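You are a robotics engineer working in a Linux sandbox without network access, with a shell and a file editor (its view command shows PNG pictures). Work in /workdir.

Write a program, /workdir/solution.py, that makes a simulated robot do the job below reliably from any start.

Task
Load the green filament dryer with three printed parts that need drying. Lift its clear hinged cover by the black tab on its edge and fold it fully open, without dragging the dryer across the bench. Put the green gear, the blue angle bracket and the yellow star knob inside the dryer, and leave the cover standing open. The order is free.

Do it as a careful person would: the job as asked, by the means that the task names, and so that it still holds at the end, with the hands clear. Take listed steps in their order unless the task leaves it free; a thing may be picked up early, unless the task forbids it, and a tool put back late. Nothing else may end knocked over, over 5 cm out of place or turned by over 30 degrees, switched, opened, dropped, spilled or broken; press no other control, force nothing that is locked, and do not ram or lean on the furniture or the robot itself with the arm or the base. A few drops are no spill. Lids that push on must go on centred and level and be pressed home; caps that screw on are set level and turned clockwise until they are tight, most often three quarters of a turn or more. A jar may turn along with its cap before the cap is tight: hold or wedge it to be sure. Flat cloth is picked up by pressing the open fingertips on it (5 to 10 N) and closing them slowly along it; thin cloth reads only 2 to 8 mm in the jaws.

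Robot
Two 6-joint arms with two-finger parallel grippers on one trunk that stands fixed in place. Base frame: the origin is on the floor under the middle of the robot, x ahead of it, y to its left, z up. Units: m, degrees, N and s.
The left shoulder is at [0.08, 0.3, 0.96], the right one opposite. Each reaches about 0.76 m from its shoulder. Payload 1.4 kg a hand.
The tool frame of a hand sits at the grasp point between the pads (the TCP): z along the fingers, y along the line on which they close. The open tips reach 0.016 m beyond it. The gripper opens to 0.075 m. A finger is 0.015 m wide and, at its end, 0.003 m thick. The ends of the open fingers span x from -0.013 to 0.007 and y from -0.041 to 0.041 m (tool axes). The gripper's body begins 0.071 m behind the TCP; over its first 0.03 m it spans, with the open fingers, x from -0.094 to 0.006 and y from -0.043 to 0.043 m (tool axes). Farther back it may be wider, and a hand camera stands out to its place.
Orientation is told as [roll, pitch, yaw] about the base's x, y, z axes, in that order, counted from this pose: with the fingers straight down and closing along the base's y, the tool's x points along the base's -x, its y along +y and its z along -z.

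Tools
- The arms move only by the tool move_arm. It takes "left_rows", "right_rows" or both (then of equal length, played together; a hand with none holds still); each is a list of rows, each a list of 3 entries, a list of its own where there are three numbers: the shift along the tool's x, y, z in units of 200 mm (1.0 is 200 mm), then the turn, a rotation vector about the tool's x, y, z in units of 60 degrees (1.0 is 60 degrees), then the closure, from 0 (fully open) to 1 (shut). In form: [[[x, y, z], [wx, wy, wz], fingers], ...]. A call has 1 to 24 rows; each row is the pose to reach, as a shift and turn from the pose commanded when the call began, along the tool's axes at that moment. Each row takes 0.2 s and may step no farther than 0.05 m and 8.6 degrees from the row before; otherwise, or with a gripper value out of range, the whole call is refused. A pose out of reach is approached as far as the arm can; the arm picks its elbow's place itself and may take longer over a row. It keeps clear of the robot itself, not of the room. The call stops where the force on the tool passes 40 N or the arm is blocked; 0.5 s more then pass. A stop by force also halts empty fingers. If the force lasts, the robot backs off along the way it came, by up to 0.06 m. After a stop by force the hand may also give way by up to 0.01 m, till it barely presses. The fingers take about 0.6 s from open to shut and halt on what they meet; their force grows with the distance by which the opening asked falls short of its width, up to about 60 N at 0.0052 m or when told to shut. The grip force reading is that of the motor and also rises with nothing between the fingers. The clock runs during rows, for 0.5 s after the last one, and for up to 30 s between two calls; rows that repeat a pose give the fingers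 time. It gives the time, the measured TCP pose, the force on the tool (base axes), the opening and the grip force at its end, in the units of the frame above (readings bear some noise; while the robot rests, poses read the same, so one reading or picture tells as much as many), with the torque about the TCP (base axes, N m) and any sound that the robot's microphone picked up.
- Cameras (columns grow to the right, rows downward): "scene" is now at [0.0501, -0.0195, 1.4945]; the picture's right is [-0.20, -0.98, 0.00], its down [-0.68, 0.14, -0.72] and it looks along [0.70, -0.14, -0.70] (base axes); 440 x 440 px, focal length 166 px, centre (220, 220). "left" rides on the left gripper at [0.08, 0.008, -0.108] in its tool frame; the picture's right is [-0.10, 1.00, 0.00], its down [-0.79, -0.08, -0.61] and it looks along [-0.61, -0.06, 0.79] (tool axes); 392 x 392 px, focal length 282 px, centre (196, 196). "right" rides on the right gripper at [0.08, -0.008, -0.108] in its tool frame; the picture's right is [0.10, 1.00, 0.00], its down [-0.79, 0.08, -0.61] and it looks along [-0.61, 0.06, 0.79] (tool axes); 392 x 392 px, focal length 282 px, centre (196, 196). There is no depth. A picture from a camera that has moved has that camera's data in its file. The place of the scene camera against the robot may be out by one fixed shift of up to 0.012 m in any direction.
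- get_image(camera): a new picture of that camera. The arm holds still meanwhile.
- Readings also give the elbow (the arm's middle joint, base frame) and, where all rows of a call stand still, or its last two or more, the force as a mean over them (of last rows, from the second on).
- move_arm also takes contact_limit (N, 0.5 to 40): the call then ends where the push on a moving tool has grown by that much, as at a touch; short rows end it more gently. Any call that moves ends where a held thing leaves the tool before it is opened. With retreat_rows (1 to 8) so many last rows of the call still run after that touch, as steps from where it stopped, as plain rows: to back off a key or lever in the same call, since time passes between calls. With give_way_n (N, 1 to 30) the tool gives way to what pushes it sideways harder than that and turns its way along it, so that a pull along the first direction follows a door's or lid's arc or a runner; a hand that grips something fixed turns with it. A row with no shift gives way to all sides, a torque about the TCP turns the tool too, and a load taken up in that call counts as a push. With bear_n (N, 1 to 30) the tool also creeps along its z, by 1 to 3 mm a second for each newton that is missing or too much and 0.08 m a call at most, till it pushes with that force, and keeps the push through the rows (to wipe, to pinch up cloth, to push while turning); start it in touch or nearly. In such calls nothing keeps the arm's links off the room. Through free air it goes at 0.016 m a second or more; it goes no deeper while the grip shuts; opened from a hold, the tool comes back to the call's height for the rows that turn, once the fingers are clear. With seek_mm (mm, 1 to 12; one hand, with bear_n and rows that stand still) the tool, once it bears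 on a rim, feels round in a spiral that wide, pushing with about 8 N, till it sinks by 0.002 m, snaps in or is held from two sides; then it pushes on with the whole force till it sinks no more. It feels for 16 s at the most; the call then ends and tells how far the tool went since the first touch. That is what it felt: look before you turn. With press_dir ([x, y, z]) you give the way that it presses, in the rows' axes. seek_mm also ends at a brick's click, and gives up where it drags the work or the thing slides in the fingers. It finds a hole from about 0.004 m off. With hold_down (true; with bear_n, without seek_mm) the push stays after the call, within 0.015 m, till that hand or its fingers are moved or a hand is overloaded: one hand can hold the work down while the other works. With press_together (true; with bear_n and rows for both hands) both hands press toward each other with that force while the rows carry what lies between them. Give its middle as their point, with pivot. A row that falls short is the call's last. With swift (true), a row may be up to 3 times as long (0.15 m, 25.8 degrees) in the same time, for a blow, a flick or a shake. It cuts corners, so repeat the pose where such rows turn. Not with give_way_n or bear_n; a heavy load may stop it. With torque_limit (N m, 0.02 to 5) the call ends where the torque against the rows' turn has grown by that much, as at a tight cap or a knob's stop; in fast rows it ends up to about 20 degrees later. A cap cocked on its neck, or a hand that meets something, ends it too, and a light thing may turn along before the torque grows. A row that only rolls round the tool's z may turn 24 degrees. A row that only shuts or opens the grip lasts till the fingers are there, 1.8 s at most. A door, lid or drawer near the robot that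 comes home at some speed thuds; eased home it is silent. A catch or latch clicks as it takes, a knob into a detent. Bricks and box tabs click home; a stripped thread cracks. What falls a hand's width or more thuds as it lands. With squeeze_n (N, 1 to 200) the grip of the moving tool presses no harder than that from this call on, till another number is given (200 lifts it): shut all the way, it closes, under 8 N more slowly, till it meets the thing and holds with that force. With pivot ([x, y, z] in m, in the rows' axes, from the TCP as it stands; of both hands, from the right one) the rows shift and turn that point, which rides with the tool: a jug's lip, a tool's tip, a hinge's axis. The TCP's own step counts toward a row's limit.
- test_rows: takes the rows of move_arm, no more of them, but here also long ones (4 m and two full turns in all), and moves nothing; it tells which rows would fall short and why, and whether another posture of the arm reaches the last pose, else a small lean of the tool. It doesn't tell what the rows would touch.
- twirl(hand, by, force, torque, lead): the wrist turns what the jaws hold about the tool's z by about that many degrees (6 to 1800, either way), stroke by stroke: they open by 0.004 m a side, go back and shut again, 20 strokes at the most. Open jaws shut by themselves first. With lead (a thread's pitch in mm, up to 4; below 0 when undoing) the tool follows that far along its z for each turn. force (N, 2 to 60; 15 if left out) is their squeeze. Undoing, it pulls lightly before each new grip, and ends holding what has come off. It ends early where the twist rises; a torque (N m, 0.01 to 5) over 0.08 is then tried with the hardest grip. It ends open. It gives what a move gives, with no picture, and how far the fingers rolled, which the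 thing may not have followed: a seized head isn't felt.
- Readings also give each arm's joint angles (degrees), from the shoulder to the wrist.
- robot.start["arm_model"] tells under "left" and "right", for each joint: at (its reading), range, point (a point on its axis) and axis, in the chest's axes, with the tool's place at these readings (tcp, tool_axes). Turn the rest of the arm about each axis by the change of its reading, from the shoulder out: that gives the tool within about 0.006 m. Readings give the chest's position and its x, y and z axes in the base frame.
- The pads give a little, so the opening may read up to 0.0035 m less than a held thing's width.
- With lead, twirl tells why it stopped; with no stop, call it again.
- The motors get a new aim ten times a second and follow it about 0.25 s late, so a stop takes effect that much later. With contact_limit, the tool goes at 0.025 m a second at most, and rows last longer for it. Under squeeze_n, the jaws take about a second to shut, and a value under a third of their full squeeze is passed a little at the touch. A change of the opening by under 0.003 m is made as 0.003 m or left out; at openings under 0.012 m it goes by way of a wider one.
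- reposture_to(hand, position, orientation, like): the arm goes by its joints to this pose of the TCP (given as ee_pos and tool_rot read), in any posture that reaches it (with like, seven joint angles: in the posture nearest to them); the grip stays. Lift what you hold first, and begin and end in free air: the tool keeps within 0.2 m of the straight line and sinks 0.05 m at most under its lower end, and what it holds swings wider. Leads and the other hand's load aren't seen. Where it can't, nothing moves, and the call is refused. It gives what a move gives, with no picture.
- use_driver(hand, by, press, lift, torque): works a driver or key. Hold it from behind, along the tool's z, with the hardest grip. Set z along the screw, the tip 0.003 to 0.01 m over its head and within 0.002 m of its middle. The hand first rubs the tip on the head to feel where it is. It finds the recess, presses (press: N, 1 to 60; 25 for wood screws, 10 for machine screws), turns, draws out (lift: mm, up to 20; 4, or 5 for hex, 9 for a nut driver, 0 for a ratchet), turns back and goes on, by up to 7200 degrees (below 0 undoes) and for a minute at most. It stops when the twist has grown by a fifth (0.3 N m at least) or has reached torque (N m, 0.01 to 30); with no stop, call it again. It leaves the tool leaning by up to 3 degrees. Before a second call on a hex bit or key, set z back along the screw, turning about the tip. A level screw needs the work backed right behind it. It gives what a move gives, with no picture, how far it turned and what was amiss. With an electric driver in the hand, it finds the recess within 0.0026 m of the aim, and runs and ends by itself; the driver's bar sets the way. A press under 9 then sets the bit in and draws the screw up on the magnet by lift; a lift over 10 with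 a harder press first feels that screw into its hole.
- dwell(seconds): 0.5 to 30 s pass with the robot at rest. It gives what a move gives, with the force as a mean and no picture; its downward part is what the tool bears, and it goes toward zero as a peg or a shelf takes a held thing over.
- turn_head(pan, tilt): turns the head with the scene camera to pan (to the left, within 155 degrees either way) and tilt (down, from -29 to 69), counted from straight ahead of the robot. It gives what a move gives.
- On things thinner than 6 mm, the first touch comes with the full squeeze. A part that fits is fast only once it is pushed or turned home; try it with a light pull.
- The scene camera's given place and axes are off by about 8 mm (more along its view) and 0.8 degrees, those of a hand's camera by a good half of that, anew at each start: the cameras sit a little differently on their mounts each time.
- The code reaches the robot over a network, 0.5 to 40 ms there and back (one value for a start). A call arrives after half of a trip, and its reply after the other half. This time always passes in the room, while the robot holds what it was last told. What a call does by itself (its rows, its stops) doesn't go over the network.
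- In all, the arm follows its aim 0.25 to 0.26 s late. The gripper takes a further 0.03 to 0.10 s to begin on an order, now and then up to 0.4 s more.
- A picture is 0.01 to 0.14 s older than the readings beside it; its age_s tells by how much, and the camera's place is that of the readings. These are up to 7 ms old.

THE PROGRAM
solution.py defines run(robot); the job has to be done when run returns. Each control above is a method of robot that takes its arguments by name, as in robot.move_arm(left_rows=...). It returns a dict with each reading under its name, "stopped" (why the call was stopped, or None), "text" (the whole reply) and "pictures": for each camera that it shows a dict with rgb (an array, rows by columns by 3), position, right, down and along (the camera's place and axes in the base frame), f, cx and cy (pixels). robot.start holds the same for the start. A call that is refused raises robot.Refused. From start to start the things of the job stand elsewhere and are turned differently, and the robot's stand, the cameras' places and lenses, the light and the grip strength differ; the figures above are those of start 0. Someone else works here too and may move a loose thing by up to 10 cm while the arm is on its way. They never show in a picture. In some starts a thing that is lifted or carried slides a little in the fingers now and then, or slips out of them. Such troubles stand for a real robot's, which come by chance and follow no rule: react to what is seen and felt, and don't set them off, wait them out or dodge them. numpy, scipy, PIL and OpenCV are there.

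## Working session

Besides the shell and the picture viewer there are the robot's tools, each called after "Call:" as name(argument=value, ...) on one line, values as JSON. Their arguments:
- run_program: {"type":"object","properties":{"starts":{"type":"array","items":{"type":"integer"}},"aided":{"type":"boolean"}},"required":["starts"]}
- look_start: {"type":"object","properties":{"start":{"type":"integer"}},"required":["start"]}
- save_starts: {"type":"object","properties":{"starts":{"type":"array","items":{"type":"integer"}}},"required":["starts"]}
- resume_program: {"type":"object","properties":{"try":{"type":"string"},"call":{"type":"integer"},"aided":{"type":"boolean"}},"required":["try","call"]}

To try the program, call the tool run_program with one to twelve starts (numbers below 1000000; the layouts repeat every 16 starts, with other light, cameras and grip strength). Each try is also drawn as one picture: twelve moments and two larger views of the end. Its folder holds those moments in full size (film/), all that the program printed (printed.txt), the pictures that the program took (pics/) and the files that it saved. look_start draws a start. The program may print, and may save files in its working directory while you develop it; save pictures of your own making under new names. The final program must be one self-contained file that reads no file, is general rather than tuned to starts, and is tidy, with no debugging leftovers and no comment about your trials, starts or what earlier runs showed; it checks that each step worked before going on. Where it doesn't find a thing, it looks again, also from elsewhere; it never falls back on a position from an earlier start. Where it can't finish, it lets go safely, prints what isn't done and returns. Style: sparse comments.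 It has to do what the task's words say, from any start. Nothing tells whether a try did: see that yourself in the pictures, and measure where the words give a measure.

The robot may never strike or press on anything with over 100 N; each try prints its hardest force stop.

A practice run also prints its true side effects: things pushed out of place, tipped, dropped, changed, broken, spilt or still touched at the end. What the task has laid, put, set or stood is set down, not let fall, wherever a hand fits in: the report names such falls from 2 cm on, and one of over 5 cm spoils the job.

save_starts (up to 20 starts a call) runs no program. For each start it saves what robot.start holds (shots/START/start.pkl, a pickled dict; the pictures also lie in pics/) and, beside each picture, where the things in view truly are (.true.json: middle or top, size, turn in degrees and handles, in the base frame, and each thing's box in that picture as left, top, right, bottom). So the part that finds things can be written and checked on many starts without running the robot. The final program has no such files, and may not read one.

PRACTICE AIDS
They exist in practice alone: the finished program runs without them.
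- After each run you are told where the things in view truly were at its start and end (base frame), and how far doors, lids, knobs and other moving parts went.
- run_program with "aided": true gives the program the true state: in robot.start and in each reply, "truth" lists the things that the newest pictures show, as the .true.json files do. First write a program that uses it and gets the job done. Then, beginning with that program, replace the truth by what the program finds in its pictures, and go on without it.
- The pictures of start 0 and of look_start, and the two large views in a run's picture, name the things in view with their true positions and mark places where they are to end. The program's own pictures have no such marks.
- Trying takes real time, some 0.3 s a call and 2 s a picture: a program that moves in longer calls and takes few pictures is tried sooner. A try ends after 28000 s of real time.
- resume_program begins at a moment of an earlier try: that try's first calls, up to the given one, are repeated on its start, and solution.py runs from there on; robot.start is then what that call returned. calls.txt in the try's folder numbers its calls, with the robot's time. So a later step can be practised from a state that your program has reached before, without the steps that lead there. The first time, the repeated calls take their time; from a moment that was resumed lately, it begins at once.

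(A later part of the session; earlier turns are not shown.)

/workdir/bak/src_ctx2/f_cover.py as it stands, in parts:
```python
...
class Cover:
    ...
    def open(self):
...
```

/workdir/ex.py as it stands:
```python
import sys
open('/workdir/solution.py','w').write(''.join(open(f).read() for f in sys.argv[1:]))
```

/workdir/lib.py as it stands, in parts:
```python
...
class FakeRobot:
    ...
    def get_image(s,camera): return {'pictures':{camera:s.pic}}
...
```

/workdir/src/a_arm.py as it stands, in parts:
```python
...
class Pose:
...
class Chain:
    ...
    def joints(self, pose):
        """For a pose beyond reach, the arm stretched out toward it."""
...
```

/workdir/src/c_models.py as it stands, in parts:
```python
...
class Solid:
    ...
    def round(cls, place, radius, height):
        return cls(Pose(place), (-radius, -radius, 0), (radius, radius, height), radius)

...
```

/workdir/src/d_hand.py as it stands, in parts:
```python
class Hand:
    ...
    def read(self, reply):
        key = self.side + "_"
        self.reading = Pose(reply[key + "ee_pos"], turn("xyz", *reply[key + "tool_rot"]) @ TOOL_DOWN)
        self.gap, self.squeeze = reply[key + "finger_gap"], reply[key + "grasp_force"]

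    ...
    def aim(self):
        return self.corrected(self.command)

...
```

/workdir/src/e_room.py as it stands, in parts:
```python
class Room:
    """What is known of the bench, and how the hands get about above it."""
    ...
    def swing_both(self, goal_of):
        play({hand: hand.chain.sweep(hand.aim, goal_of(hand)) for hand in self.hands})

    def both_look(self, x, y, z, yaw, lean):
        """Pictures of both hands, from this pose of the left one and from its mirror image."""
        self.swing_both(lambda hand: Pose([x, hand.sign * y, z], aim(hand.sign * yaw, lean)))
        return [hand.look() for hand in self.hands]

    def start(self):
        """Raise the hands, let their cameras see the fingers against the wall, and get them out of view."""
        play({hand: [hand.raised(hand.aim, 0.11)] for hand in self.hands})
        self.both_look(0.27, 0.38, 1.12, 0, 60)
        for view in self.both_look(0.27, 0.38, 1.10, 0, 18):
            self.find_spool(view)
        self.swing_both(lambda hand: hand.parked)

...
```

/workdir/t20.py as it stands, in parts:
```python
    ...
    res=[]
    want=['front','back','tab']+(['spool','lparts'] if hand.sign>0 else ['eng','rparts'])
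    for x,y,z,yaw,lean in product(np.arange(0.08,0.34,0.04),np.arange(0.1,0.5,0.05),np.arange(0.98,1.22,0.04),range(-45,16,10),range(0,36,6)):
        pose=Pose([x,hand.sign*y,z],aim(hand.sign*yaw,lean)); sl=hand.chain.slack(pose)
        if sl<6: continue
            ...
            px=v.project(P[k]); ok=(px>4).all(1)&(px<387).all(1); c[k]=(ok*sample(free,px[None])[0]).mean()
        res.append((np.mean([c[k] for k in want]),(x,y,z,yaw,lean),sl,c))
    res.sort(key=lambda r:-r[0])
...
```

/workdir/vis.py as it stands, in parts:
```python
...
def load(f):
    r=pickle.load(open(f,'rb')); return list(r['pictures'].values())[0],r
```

```bash
cd /workdir && ls runs | tail -5; for r in 238 4; do echo == $r; grep -E "fit|survey|neigh|FAILED" runs/034_start$r/dev.txt | sed -E 's/ +/ /g' | awk '{ if ($0 ~ /share 0\.[0-3]/) next; print }' | head -48 | cut -c1-190; done
```

```text
028_start26
028_start27
034_start217
034_start238
034_start4
== 238
 fit 1 start>both_look>look>calibrate dark share 0.83 at [ 0.0041 -0.0012 -0.0058] moved [ 4.1 -1.2 -5.8] [-0. 0. -0.]
 fit 2 start>both_look>look>calibrate dark share 0.82 at [ 0.0011 0.0033 -0.0006] moved [ 1.1 3.3 -0.6] [ 0.1 0.1 -0. ]
 fit 3 start>find_spool>best_fit dark share 0.72 at [0.5173 0.5444 0.8496] moved [ 1.3 0.4 -0.4] [0. 0. 0.]
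 fit 9 _cover>overview>hand_views>find_dryer>best_fit olive share 0.74 at [0.4393 0.1479 0.8498] moved [-2.8 2. -0.3] [1.4 1.6 0.2]
 fit 13 _cover>overview>hand_views>find_dryer>best_fit olive share 0.79 at [0.4496 0.135 0.8436] moved [ 6. 22.9 -6.6] [-1.6 1.6 -1.9]
 survey True [ 0.2 0.7 1.3 -2.7 -1.8 -0.6] [ 0.4519 0.1376 -0.797 ]
 survey True [-1. 1.2 1.4 -2.8 2.2 1.8] [ 0.4544 0.1441 -0.304 ]
 fit 15 pen_cover>overview>fn>find_neighbours>best_fit red share 0.56 at [ 0.5347 -0.3036 0.8495] moved [-13. 12.4 -0.5] [ 0. 0. -0.5]
 fit 16 pen_cover>overview>fn>find_neighbours>best_fit red share 0.56 at [ 0.5316 -0.2919 0.8502] moved [ 5.2 -10.7 0.2] [ 0. -0. -1.2]
 neighbours [ 0.532 -0.292 0.85 ] [0.517 0.544 0.85 ]
 neighbours [ 0.532 -0.292 0.85 ] [0.517 0.544 0.85 ]
 neighbours [ 0.532 -0.292 0.85 ] [0.517 0.544 0.85 ]
 neighbours [ 0.532 -0.292 0.85 ] [0.517 0.544 0.85 ]
 fit 41 verview>fn>find_neighbours>find_spool>best_fit dark share 0.71 at [0.5236 0.5348 0.8495] moved [ 6.3 -9.7 -0.1] [ 0. -0. -0.]
 fit 42 verview>fn>find_neighbours>find_spool>best_fit dark share 0.67 at [0.5233 0.5343 0.8498] moved [-4.7 2.3 -0.2] [ 0. -0. -0.]
 neighbours [ 0.532 -0.292 0.85 ] [0.524 0.535 0.849]
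 neighbours [ 0.532 -0.292 0.85 ] [0.524 0.535 0.849]
 fit 68 load_dryer>open_cover>cover_angle dark share 0.60 at [0.7575 0.1417 0.9178] moved [-0.9 -0.8 -2.2] [ 0. -0.1 0. ]
 fit 70 load_dryer>open_cover>cover_angle dark share 0.49 at [0.7606 0.1462 0.92 ] moved [ 2.2 3.7 -0. ] [ 0. -0. -0.1]
 fit 71 load_dryer>open_cover>cover_angle dark share 0.60 at [0.7608 0.1401 0.9171] moved [ 2.5 -2.4 -2.9] [-0. -0.1 0.1]
 fit 72 load_dryer>open_cover>cover_angle dark share 0.56 at [0.755 0.1421 0.9137] moved [-3.3 -0.4 -6.3] [-0. -0.2 0. ]
 fit 74 en_cover>lift>hold_down>face_dryer>sight_dryer olive share 0.84 at [0.4594 0.1557 0.8345] moved [ 5. 11.5 -15.5] [0.2 0.9 0.6]
 fit 75 en_cover>lift>hold_down>face_dryer>sight_dryer olive share 0.64 at [0.459 0.1556 0.8348] moved [ 4.6 11.5 -15.2] [0.1 0.9 0.5]
 survey True [-0.5 -1.1 2.2 -1.3 1.2 0.5] [ 0.4535 0.1445 -1.4396]
 fit 76 ad_dryer>open_cover>lift>hold_down>sight_dryer olive share 0.74 at [0.4522 0.1485 0.8478] moved [-1.3 4. -2.2] [0.6 0.7 0.8]
 fit 77 ad_dryer>open_cover>lift>hold_down>sight_dryer olive share 0.51 at [0.4516 0.1487 0.8483] moved [-1.9 4.1 -1.7] [0.8 0.8 0.9]
 survey True [-0.5 -1.3 2.3 -1.3 0.9 0.4] [ 0.4537 0.1448 -1.4055]
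 fit 78 pen_cover>lift>take_tab>face_dryer>sight_dryer olive share 0.82 at [0.4612 0.1554 0.8332] moved [ 7.6 10.6 -16.8] [ 1. 1.8 -1.3]
 fit 79 pen_cover>lift>take_tab>face_dryer>sight_dryer olive share 0.59 at [0.4605 0.1553 0.834 ] moved [ 6.8 10.5 -16. ] [ 1. 1.7 -1.1]
 survey False [ 1.9 1.6 1. -2.7 -2.2 -2.7] [ 0.4537 0.1448 -1.4055]
!! FAILED pen_cover>lift>take_tab>face_dryer>sight_dryer the dryer is not where it was
 fit 80 _cover>overview>hand_views>find_dryer>best_fit olive share 0.79 at [0.453 0.1427 0.8479] moved [-0.7 -2.1 -2.1] [ 0.2 0.6 -0.6]
 fit 81 _cover>overview>hand_views>find_dryer>best_fit olive share 0.77 at [0.4522 0.1439 0.8485] moved [-1.9 0.4 -1.6] [ 1. 0.6 -1.1]
 fit 83 _cover>overview>hand_views>find_dryer>best_fit olive share 0.79 at [0.4487 0.1427 0.8424] moved [-5. -2. -7.6] [-0.7 0.9 0. ]
 fit 84 _cover>overview>hand_views>find_dryer>best_fit olive share 0.43 at [ 0.581 -0.4358 0.8969] moved [23. 25.3 46.8] [ 0.5 -0.2 -4.4]
 fit 86 _cover>overview>hand_views>find_dryer>best_fit olive share 0.80 at [0.4462 0.138 0.8447] moved [ 3.7 16.9 -5.4] [-1.1 1.1 -1.6]
 survey True [ 1.9 1.5 1.1 -3. -2.3 -2.6] [ 0.4553 0.1435 -1.6202]
 survey True [-0.8 -1.7 3.1 -1.9 1.2 0.3] [ 0.4545 0.1426 -1.7872]
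 fit 88 pen_cover>overview>fn>find_neighbours>best_fit red share 0.47 at [ 0.5251 -0.2798 0.8497] moved [-8.9 21.7 -0.3] [-0. 0. -2.8]
 neighbours [ 0.532 -0.292 0.85 ] [0.524 0.535 0.849]
 neighbours [ 0.532 -0.292 0.85 ] [0.524 0.535 0.849]
 neighbours [ 0.532 -0.292 0.85 ] [0.524 0.535 0.849]
 neighbours [ 0.532 -0.292 0.85 ] [0.524 0.535 0.849]
 fit 112 verview>fn>find_neighbours>find_spool>best_fit dark share 0.64 at [0.5291 0.5316 0.8494] moved [ 5.5 -3.2 -0.1] [ 0. -0. -0.]
 fit 114 verview>fn>find_neighbours>find_spool>best_fit dark share 0.63 at [0.5286 0.5312 0.8499] moved [ 0.6 -0.8 -0.1] [ 0. -0. 0.]
 neighbours [ 0.532 -0.292 0.85 ] [0.529 0.532 0.849]
 neighbours [ 0.532 -0.292 0.85 ] [0.529 0.532 0.849]
 fit 139 load_dryer>open_cover>cover_angle dark share 0.62 at [0.7577 0.1327 0.918 ] moved [-0.6 -0.4 -2. ] [-0. -0.1 0. ]
== 4
 fit 1 start>both_look>look>calibrate dark share 0.78 at [-0.0044 0.0005 0.0089] moved [-4.4 0.5 8.9] [-0. 0.1 -0. ]
 fit 2 start>both_look>look>calibrate dark share 0.83 at [-0.0024 0.003 -0.0003] moved [-2.4 3. -0.3] [ 0.2 0. -0.1]
 fit 3 start>find_spool>best_fit dark share 0.65 at [0.4084 0.3578 0.8498] moved [ 0.4 -6.2 -0.2] [ 0. -0. 0.]
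 fit 10 _cover>overview>hand_views>find_dryer>best_fit olive share 0.77 at [ 0.3425 -0.0469 0.8352] moved [ 5.7 -15.5 -15. ] [ 1.9 1.2 -1. ]
 fit 13 _cover>overview>hand_views>find_dryer>best_fit olive share 0.75 at [ 0.3622 -0.0543 0.8524] moved [-4.6 -2.9 2.2] [-1. -0.9 -2. ]
 survey True [ 0. -0.2 0.1 -0.8 -1.8 0.7] [ 0.35 -0.0593 -1.0006]
 survey True [-1.1 0.9 0.5 0.2 1.2 1.9] [ 0.3534 -0.0518 -0.7306]
 fit 15 verview>fn>find_neighbours>find_spool>best_fit dark share 0.51 at [0.4246 0.3537 0.85 ] moved [16.2 -4.1 0.2] [-0. -0. -0.]
 neighbours None [0.408 0.358 0.85 ]
 fit 20 verview>fn>find_neighbours>find_spool>best_fit dark share 0.48 at [0.4232 0.3581 0.8499] moved [14.8 0.2 0.1] [-0. -0. 0.]
 neighbours None [0.408 0.358 0.85 ]
 neighbours None [0.408 0.358 0.85 ]
 neighbours None [0.408 0.358 0.85 ]
 fit 33 verview>fn>find_neighbours>find_spool>best_fit dark share 0.72 at [0.4197 0.3535 0.8498] moved [11.3 -4.4 0. ] [ 0. 0. -0.]
 fit 34 verview>fn>find_neighbours>find_spool>best_fit dark share 0.71 at [0.4196 0.3534 0.8499] moved [-0.4 1.4 -0.1] [ 0. 0. -0.]
 fit 35 verview>fn>find_neighbours>find_spool>best_fit dark share 0.42 at [0.6291 0.5856 0.85 ] moved [ 5.1 -6.4 -0. ] [-0. 0. -0.]
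 neighbours None [0.42 0.353 0.85 ]
 neighbours None [0.42 0.353 0.85 ]
 fit 59 load_dryer>open_cover>cover_angle dark share 0.54 at [ 0.6576 -0.0557 0.9193] moved [ 0.2 0. -0.7] [-0. -0. 0.]
 fit 60 load_dryer>open_cover>cover_angle dark share 0.58 at [ 0.6534 -0.0547 0.9182] moved [-3.9 1. -1.8] [ 0. -0.1 -0. ]
 fit 65 en_cover>lift>hold_down>face_dryer>sight_dryer olive share 0.87 at [ 0.3604 -0.0513 0.8472] moved [ 7. 0.5 -2.8] [0.1 0.9 0.2]
 fit 66 en_cover>lift>hold_down>face_dryer>sight_dryer olive share 0.62 at [ 0.3601 -0.0514 0.8474] moved [ 6.7 0.4 -2.6] [0.3 0.9 0.4]
 survey True [ 0.3 0. 0. -0.9 -1.3 0.7] [ 0.3555 -0.0545 -0.4615]
 fit 67 ad_dryer>open_cover>lift>hold_down>sight_dryer olive share 0.69 at [ 0.3575 -0.0562 0.8495] moved [ 2. -1.7 -0.5] [-0.2 0.1 -0. ]
 fit 68 ad_dryer>open_cover>lift>hold_down>sight_dryer olive share 0.56 at [ 0.3648 -0.0556 0.8422] moved [ 9.3 -1.1 -7.8] [-1. -0.7 0.2]
 survey True [ 0.3 -0. 0.1 -0.9 -1.2 0.6] [ 0.3559 -0.055 -0.494 ]
 fit 69 pen_cover>lift>take_tab>face_dryer>sight_dryer olive share 0.83 at [ 0.3549 -0.0449 0.8434] moved [-1. 10.1 -6.6] [ 0.8 1.5 -0.5]
 fit 70 pen_cover>lift>take_tab>face_dryer>sight_dryer olive share 0.58 at [ 0.355 -0.0449 0.8432] moved [-0.9 10. -6.8] [ 1. 1.5 -0.4]
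 survey True [-1.5 -0. 0.8 0.8 0.6 2.6] [ 0.3533 -0.0557 -1.0963]
 fit 71 oad_dryer>open_cover>lift>take_tab>sight_dryer olive share 0.82 at [ 0.3539 -0.0539 0.8487] moved [ 0.6 1.8 -1.3] [ 0.5 0.8 -0.2]
 fit 72 oad_dryer>open_cover>lift>take_tab>sight_dryer olive share 0.55 at [ 0.3541 -0.0539 0.8487] moved [ 0.8 1.8 -1.3] [ 0.6 0.3 -0.1]
 survey True [-1.3 -0.2 0.9 0.8 0.3 2.6] [ 0.3534 -0.0556 -1.1162]
 fit 73 oad_dryer>open_cover>lift>take_tab>sight_dryer olive share 0.89 at [ 0.3539 -0.0546 0.8493] moved [ 0.4 0.9 -0.7] [ 0.3 0.4 -0.4]
 fit 74 oad_dryer>open_cover>lift>take_tab>sight_dryer olive share 0.62 at [ 0.3535 -0.0548 0.8497] moved [ 0. 0.8 -0.3] [-0. -0.1 -0.9]
 survey True [-1.3 -0.2 1. 0.8 0.2 2.7] [ 0.3534 -0.0555 -1.1378]
 fit 75 _cover>overview>hand_views>find_dryer>best_fit olive share 0.81 at [ 0.3479 -0.0564 0.8446] moved [-5.5 -0.9 -5.4] [ 0.5 0.1 -0.3]
 fit 76 _cover>overview>hand_views>find_dryer>best_fit olive share 0.81 at [ 0.3478 -0.0562 0.8447] moved [-0.2 -6. -5.4] [ 0.5 0.1 -1.4]
 fit 77 _cover>overview>hand_views>find_dryer>best_fit olive share 0.55 at [ 0.5026 -0.4157 0.9468] moved [60.4 5.4 96.6] [1.5 0.4 1.8]
 fit 78 _cover>overview>hand_views>find_dryer>best_fit olive share 0.79 at [ 0.3501 -0.0571 0.8421] moved [-3.3 -1.6 -7.9] [-0.4 -0.5 0.7]
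 fit 80 _cover>overview>hand_views>find_dryer>best_fit olive share 0.80 at [ 0.3497 -0.0577 0.8426] moved [ 4.5 14.7 -7.5] [-0.5 -0.4 -0.4]
 survey True [ 0.2 0.1 -0. -1. -1.5 0.3] [ 0.3537 -0.0562 -1.0675]
 survey True [-1.4 -0.1 0.6 1.1 0.3 2.6] [ 0.3534 -0.0561 -1.1662]
 fit 83 verview>fn>find_neighbours>find_spool>best_fit dark share 0.50 at [0.4286 0.3484 0.8499] moved [ 8.9 -5. 0.2] [-0. -0. 0.]
 fit 84 verview>fn>find_neighbours>find_spool>best_fit dark share 0.46 at [ 0.5879 -0.0077 0.8499] moved [-0.1 12.3 -0.1] [-0. 0. 0.]
 neighbours None [0.42 0.353 0.85 ]
 fit 88 verview>fn>find_neighbours>find_spool>best_fit dark share 0.47 at [0.4253 0.3406 0.8496] moved [ 5.6 -12.9 -0.2] [ 0. -0. -0.]
 neighbours None [0.42 0.353 0.85 ]
 neighbours None [0.42 0.353 0.85 ]
```

```bash
cd /workdir && python3 - <<'E'
import pickle,cv2,numpy as np,glob
rows=[]
for r in ('238','4'):
    fs=sorted(glob.glob(f'runs/034_start{r}/p0*.pkl'))[2:10]
    ims=[]
    for f in fs:
        d=pickle.load(open(f,'rb')); im=d['pictures'][d['side']]['rgb'].copy(); cv2.putText(im,r+' '+f.split('/')[-1][:-4],(5,380),0,0.7,(255,0,255),2); ims.append(cv2.resize(im,(340,340),interpolation=cv2.INTER_AREA))
    rows+=[np.hstack(ims[:4]),np.hstack(ims[4:])]
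cv2.imwrite('pics/m.png',np.vstack(rows)[...,::-1])
E
```

```text
(no output)
```

View /workdir/pics/m.png

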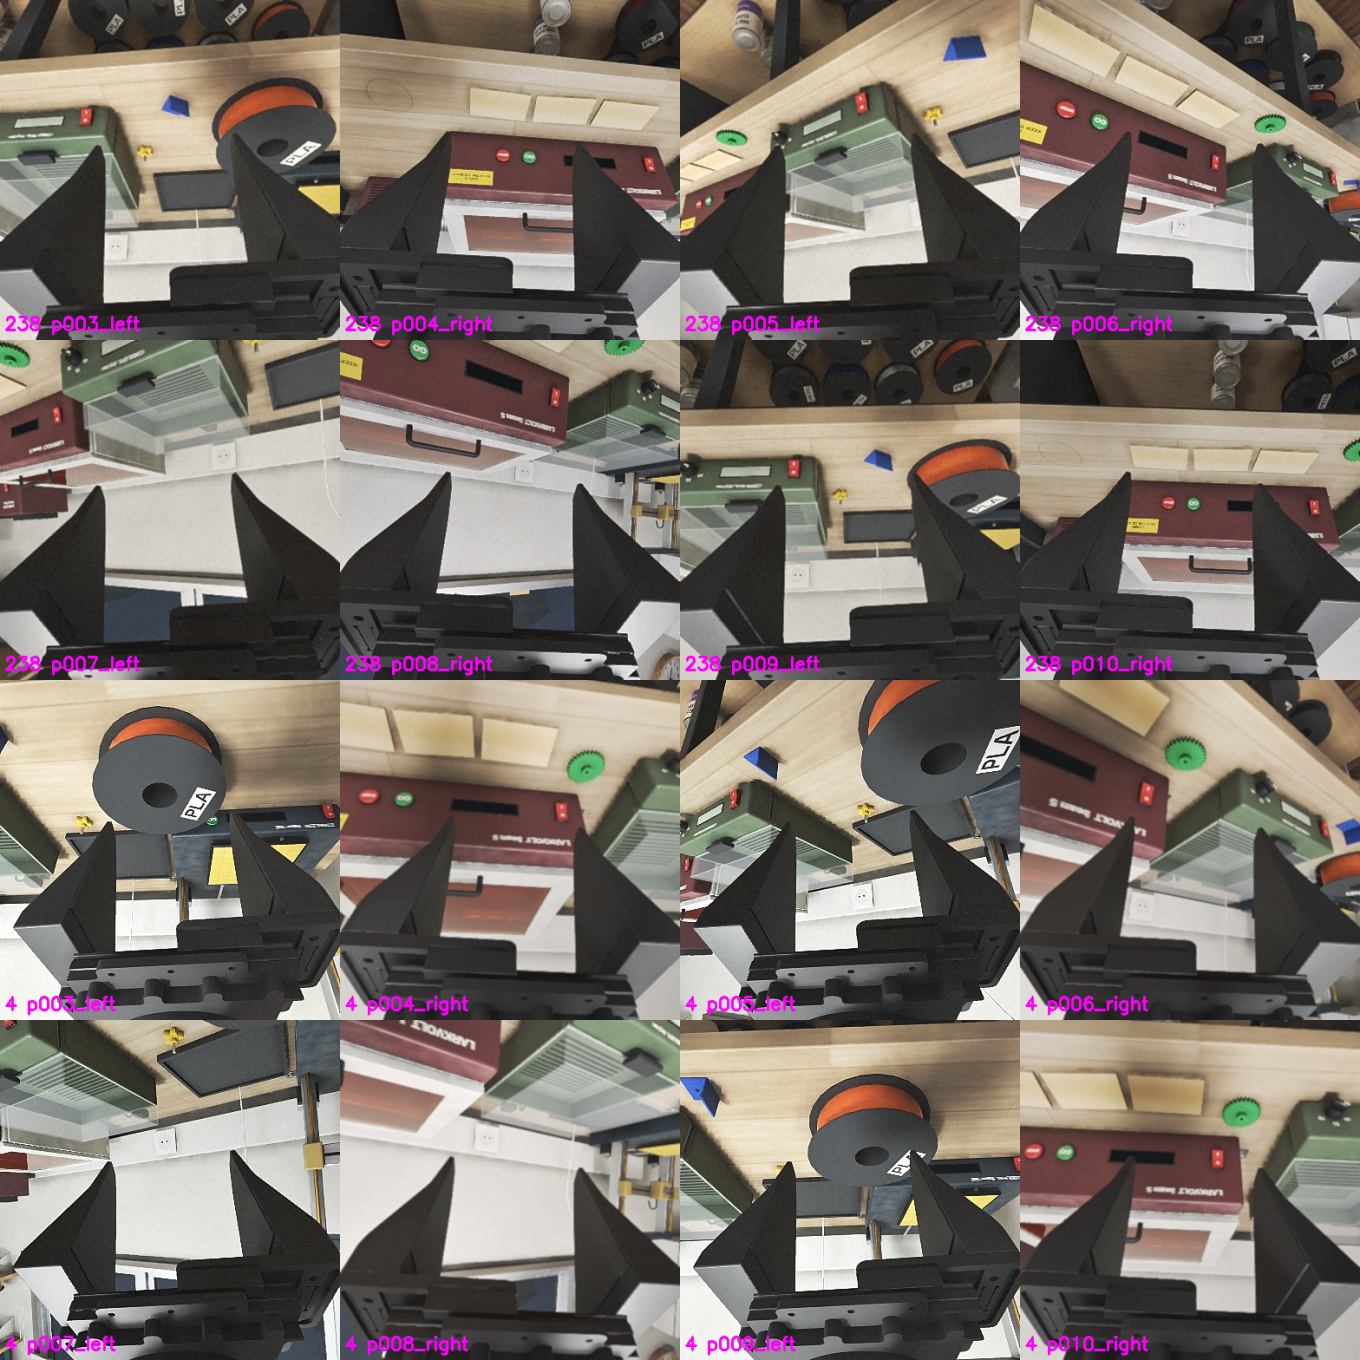

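```bash
cd /workdir && grep -E "STOP|force|blocked|FAILED" runs/034_start4/dev.txt | cut -c1-170 | head -8; python3 - <<'E'
s=open('t20.py').read()
s=s.replace("""    res=[]
    want=['front','back','tab']+(['spool','lparts'] if hand.sign>0 else ['eng','rparts'])
""","    res=[]\n").replace("range(0,36,6)","range(18,60,4)").replace("np.arange(0.98,1.22,0.04),range(-45,16,10)","np.arange(1.0,1.26,0.04),range(-45,16,5)").replace("if sl<6","if sl<10")
s=s[:s.index("        res.append")]+"""        res.append(((x,y,z,yaw,lean),sl,c))
    for want in (['front','back','tab','tab'],['spool','lparts'] if hand.sign>0 else ['eng','rparts']):
      res.sort(key=lambda r:-np.mean([r[2][k] for k in want])-0.002*min(r[1],25)-0.3*r[0][2])
      print(want)
      for r in res[:8]: print(hand.side,np.array(r[0]),round(r[1]),{k:round(float(a),2) for k,a in r[2].items()},hand.chain.joints(Pose([r[0][0],hand.sign*r[0][1],r[0][2]],aim(hand.sign*r[0][3],r[0][4]))).round())
"""
open('t20.py','w').write(s)
E
time python3 t20.py
```

```text
76 r 121.8 load_dryer>stow>pick>settle>shift [ 0.372 -0.259  0.897] e [0. 0. 0.] F [-8.  1.  3.] gap 0.035 0.1 stopped in row 2 (right hand): the force on the tool passed
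!! FAILED load_dryer>stow>pick the hand was stopped above it
87 r 135.4 load_dryer>stow>pick>settle>shift [ 0.374 -0.263  0.909] e [0. 0. 0.] F [-2.  1.  4.] gap 0.036 0.5 stopped in row 3 (right hand): the force on the tool passed
!! FAILED load_dryer>stow>pick the hand was stopped above it
99 r 149.7 load_dryer>stow>pick>settle>shift [ 0.379 -0.263  0.899] e [0. 0. 0.] F [-5.  0.  4.] gap 0.036 0.1 stopped in row 2 (right hand): the force on the tool passed
!! FAILED load_dryer>stow>pick the hand was stopped above it
111 r 162.2 load_dryer>stow>pick>settle>shift [ 0.377 -0.264  0.887] e [0. 0. 0.] F [-3.  1.  4.] gap 0.0749 0.0 stopped in row 2 (right hand): the force on the tool pass
!! FAILED load_dryer>stow>pick the hand was stopped above it
f 281.5 281.5 {(392, 392, 3)}Traceback (most recent call last):
  File "/workdir/t20.py", line 5, in <module>
    room=fake_room(0)
  File "/workdir/lib.py", line 42, in fake_room
    room.survey=Survey(room.hands,true_dryer({'truth':list(things(n%16).values())})); return room
                ~~~~~~^^^^^^^^^^^^^^^^^^^^^^^^^^^^^^^^^^^^^^^^^^^^^^^^^^^^^^^^^^^^^^
TypeError: Survey.__init__() missing 2 required positional arguments: 'shift' and 'heading'

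real	0m1.183s
user	0m0.902s
sys	0m0.244s
```

```bash
cd /workdir && sed -i "s/list(things(n%16).values())})); return room/list(things(n%16).values())}),0.014,0.8); return room/" lib.py && time python3 t20.py
```

```text
f 281.5 281.5 {(392, 392, 3)}
['front', 'back', 'tab', 'tab']
left [  0.2    0.25   1.08 -20.    50.  ] 22 {'front': 0.97, 'back': 1.0, 'tab': 1.0, 'eng': 0.41, 'spool': 0.42, 'lparts': 0.7, 'rparts': 0.64} [-19. -56. 106.  80.  -1.  -1.]
left [  0.2    0.2    1.04 -15.    50.  ] 26 {'front': 0.98, 'back': 1.0, 'tab': 1.0, 'eng': 0.38, 'spool': 0.3, 'lparts': 0.94, 'rparts': 0.64} [-59. -52. 115.  76.  32.  32.]
left [  0.28   0.3    1.08 -30.    46.  ] 22 {'front': 0.95, 'back': 1.0, 'tab': 1.0, 'eng': 0.44, 'spool': 0.23, 'lparts': 0.69, 'rparts': 0.55} [ 17. -33.  98.  80. -32. -37.]
left [  0.2    0.15   1.04 -10.    50.  ] 24 {'front': 0.98, 'back': 1.0, 'tab': 1.0, 'eng': 0.39, 'spool': 0.23, 'lparts': 0.89, 'rparts': 0.61} [-72. -37. 110.  78.  43.  51.]
left [  0.2    0.2    1.08 -15.    46.  ] 18 {'front': 0.98, 'back': 1.0, 'tab': 1.0, 'eng': 0.38, 'spool': 0.3, 'lparts': 0.81, 'rparts': 0.64} [-55. -44. 102.  84.  27.  30.]
left [  0.24   0.25   1.08 -25.    46.  ] 25 {'front': 0.97, 'back': 1.0, 'tab': 0.98, 'eng': 0.45, 'spool': 0.28, 'lparts': 0.7, 'rparts': 0.66} [ -7. -45. 103.  77. -13. -13.]
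left [  0.2    0.25   1.12 -20.    46.  ] 13 {'front': 0.97, 'back': 1.0, 'tab': 1.0, 'eng': 0.41, 'spool': 0.42, 'lparts': 0.58, 'rparts': 0.66} [-19. -47.  92.  89.  -1.  -1.]
left [  0.2    0.25   1.04 -25.    50.  ] 26 {'front': 1.0, 'back': 1.0, 'tab': 0.98, 'eng': 0.49, 'spool': 0.28, 'lparts': 0.97, 'rparts': 0.8} [ -9. -62. 117.  76. -12. -10.]
['spool', 'lparts']
left [ 0.16  0.3   1.04  0.   46.  ] 14 {'front': 0.39, 'back': 0.81, 'tab': 0.21, 'eng': 0.03, 'spool': 0.98, 'lparts': 0.95, 'rparts': 0.05} [  0. -67. 113.  88.  -0.  -0.]
left [ 0.2   0.3   1.08  0.   38.  ] 12 {'front': 0.38, 'back': 0.75, 'tab': 0.08, 'eng': 0.03, 'spool': 0.98, 'lparts': 0.92, 'rparts': 0.05} [  0. -47.  99.  90.  -0.  -0.]
left [ 0.16  0.3   1.04  0.   50.  ] 15 {'front': 0.39, 'back': 0.97, 'tab': 0.23, 'eng': 0.03, 'spool': 0.98, 'lparts': 0.92, 'rparts': 0.05} [  0. -71. 115.  86.  -0.  -0.]
left [ 0.2   0.25  1.04  5.   46.  ] 15 {'front': 0.36, 'back': 0.75, 'tab': 0.1, 'eng': 0.03, 'spool': 0.97, 'lparts': 0.94, 'rparts': 0.03} [-48. -50. 111.  87.  35.  43.]
left [ 0.2   0.25  1.04  0.   46.  ] 18 {'front': 0.55, 'back': 0.94, 'tab': 0.27, 'eng': 0.03, 'spool': 0.91, 'lparts': 0.98, 'rparts': 0.05} [-44. -53. 113.  84.  30.  34.]
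left [ 0.2   0.3   1.08 -5.   38.  ] 11 {'front': 0.56, 'back': 0.94, 'tab': 0.27, 'eng': 0.03, 'spool': 0.91, 'lparts': 0.98, 'rparts': 0.09} [  5. -46.  99.  90.  -6.  -8.]
left [ 0.2   0.25  1.04  0.   42.  ] 17 {'front': 0.56, 'back': 0.88, 'tab': 0.27, 'eng': 0.03, 'spool': 0.91, 'lparts': 0.98, 'rparts': 0.05} [-39. -50. 111.  85.  25.  31.]
left [  0.2    0.3    1.08 -10.    38.  ] 11 {'front': 0.73, 'back': 0.91, 'tab': 0.31, 'eng': 0.09, 'spool': 0.91, 'lparts': 0.98, 'rparts': 0.22} [  9. -46.  98.  91. -12. -15.]
['front', 'back', 'tab', 'tab']
right [  0.24   0.25   1.08 -30.    46.  ] 23 {'front': 0.98, 'back': 1.0, 'tab': 1.0, 'eng': 0.41, 'spool': 0.67, 'lparts': 0.95, 'rparts': 0.69} [  3. -44. 102.  79.  19.  19.]
right [  0.2    0.2    1.08 -20.    50.  ] 22 {'front': 0.98, 'back': 1.0, 'tab': 1.0, 'eng': 0.4, 'spool': 0.44, 'lparts': 0.75, 'rparts': 0.56} [ 55. -49. 105.  80. -26. -24.]
right [  0.2    0.2    1.08 -25.    46.  ] 22 {'front': 0.98, 'back': 1.0, 'tab': 1.0, 'eng': 0.41, 'spool': 0.55, 'lparts': 0.98, 'rparts': 0.69} [ 46. -47. 103.  80. -15. -15.]
right [  0.2    0.15   1.08 -20.    46.  ] 21 {'front': 0.98, 'back': 1.0, 'tab': 1.0, 'eng': 0.4, 'spool': 0.5, 'lparts': 0.95, 'rparts': 0.56} [ 65. -36.  99.  81. -30. -35.]
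right [  0.24   0.2    1.08 -25.    46.  ] 29 {'front': 0.95, 'back': 1.0, 'tab': 1.0, 'eng': 0.4, 'spool': 0.52, 'lparts': 0.88, 'rparts': 0.56} [ 32. -42. 103.  73.  -5.  -5.]
right [  0.28   0.25   1.08 -35.    46.  ] 27 {'front': 0.95, 'back': 1.0, 'tab': 1.0, 'eng': 0.38, 'spool': 0.77, 'lparts': 0.95, 'rparts': 0.5} [ -0. -34. 100.  75.  25.  26.]
right [  0.2    0.2    1.04 -25.    50.  ] 30 {'front': 1.0, 'back': 1.0, 'tab': 1.0, 'eng': 0.41, 'spool': 0.55, 'lparts': 0.98, 'rparts': 0.8} [ 49. -56. 117.  72. -18. -16.]
right [  0.2    0.25   1.04 -25.    50.  ] 26 {'front': 1.0, 'back': 1.0, 'tab': 1.0, 'eng': 0.41, 'spool': 0.52, 'lparts': 0.89, 'rparts': 0.89} [  9. -62. 117.  76.  12.  10.]
['eng', 'rparts']
right [ 0.2   0.3   1.08 10.   42.  ] 13 {'front': 0.19, 'back': 0.44, 'tab': 0.0, 'eng': 0.97, 'spool': 0.0, 'lparts': 0.0, 'rparts': 0.77} [ 12. -49. 101.  89. -15. -17.]
right [ 0.2   0.3   1.08 10.   38.  ] 11 {'front': 0.2, 'back': 0.35, 'tab': 0.0, 'eng': 0.96, 'spool': 0.0, 'lparts': 0.0, 'rparts': 0.78} [  9. -46.  98.  91. -12. -15.]
right [ 0.2   0.25  1.04 10.   38.  ] 12 {'front': 0.3, 'back': 0.34, 'tab': 0.04, 'eng': 0.77, 'spool': 0.0, 'lparts': 0.0, 'rparts': 0.95} [ 40. -44. 107.  90. -28. -43.]
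right [ 0.2   0.35  1.08  5.   38.  ] 11 {'front': 0.17, 'back': 0.41, 'tab': 0.0, 'eng': 0.94, 'spool': 0.0, 'lparts': 0.0, 'rparts': 0.75} [-31. -44.  98.  91.  16.  21.]
right [ 0.2   0.35  1.08 10.   38.  ] 12 {'front': 0.06, 'back': 0.5, 'tab': 0.0, 'eng': 0.98, 'spool': 0.0, 'lparts': 0.0, 'rparts': 0.7} [-28. -44.  98.  90.  11.  14.]
right [ 0.2   0.35  1.08  0.   46.  ] 12 {'front': 0.19, 'back': 0.81, 'tab': 0.0, 'eng': 0.93, 'spool': 0.0, 'lparts': 0.0, 'rparts': 0.75} [-44. -48. 101.  90.  30.  34.]
right [ 0.2   0.35  1.08  0.   42.  ] 11 {'front': 0.2, 'back': 0.59, 'tab': 0.0, 'eng': 0.91, 'spool': 0.0, 'lparts': 0.0, 'rparts': 0.77} [-39. -45.  99.  91.  25.  31.]
right [ 0.2   0.35  1.08 10.   42.  ] 15 {'front': 0.06, 'back': 0.5, 'tab': 0.0, 'eng': 0.98, 'spool': 0.0, 'lparts': 0.0, 'rparts': 0.69} [-30. -48. 101.  87.  13.  15.]
real	0m14.699s
user	0m14.667s
sys	0m0.216s
```

```bash
cd /workdir && cat > eP.py <<'E'

def _run(robot):
    room=Room(robot); room.start()
    robot.get_image(camera="scene")
    room.both_look(0.25,0.25,1.08,-27,45)
    room.both_look(0.21,0.31,1.06,6,38)
    room.swing_both(lambda hand: hand.parked)
    pickle.dump({h.side:(h.mount.p,h.mount.R,h.told_mount.p,h.told_mount.R,h.calibrated) for h in room.hands},open('mounts.pkl','wb'))
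E
python3 ex.py src/*.py dev.py eP.py
```

```text
(no output)
```

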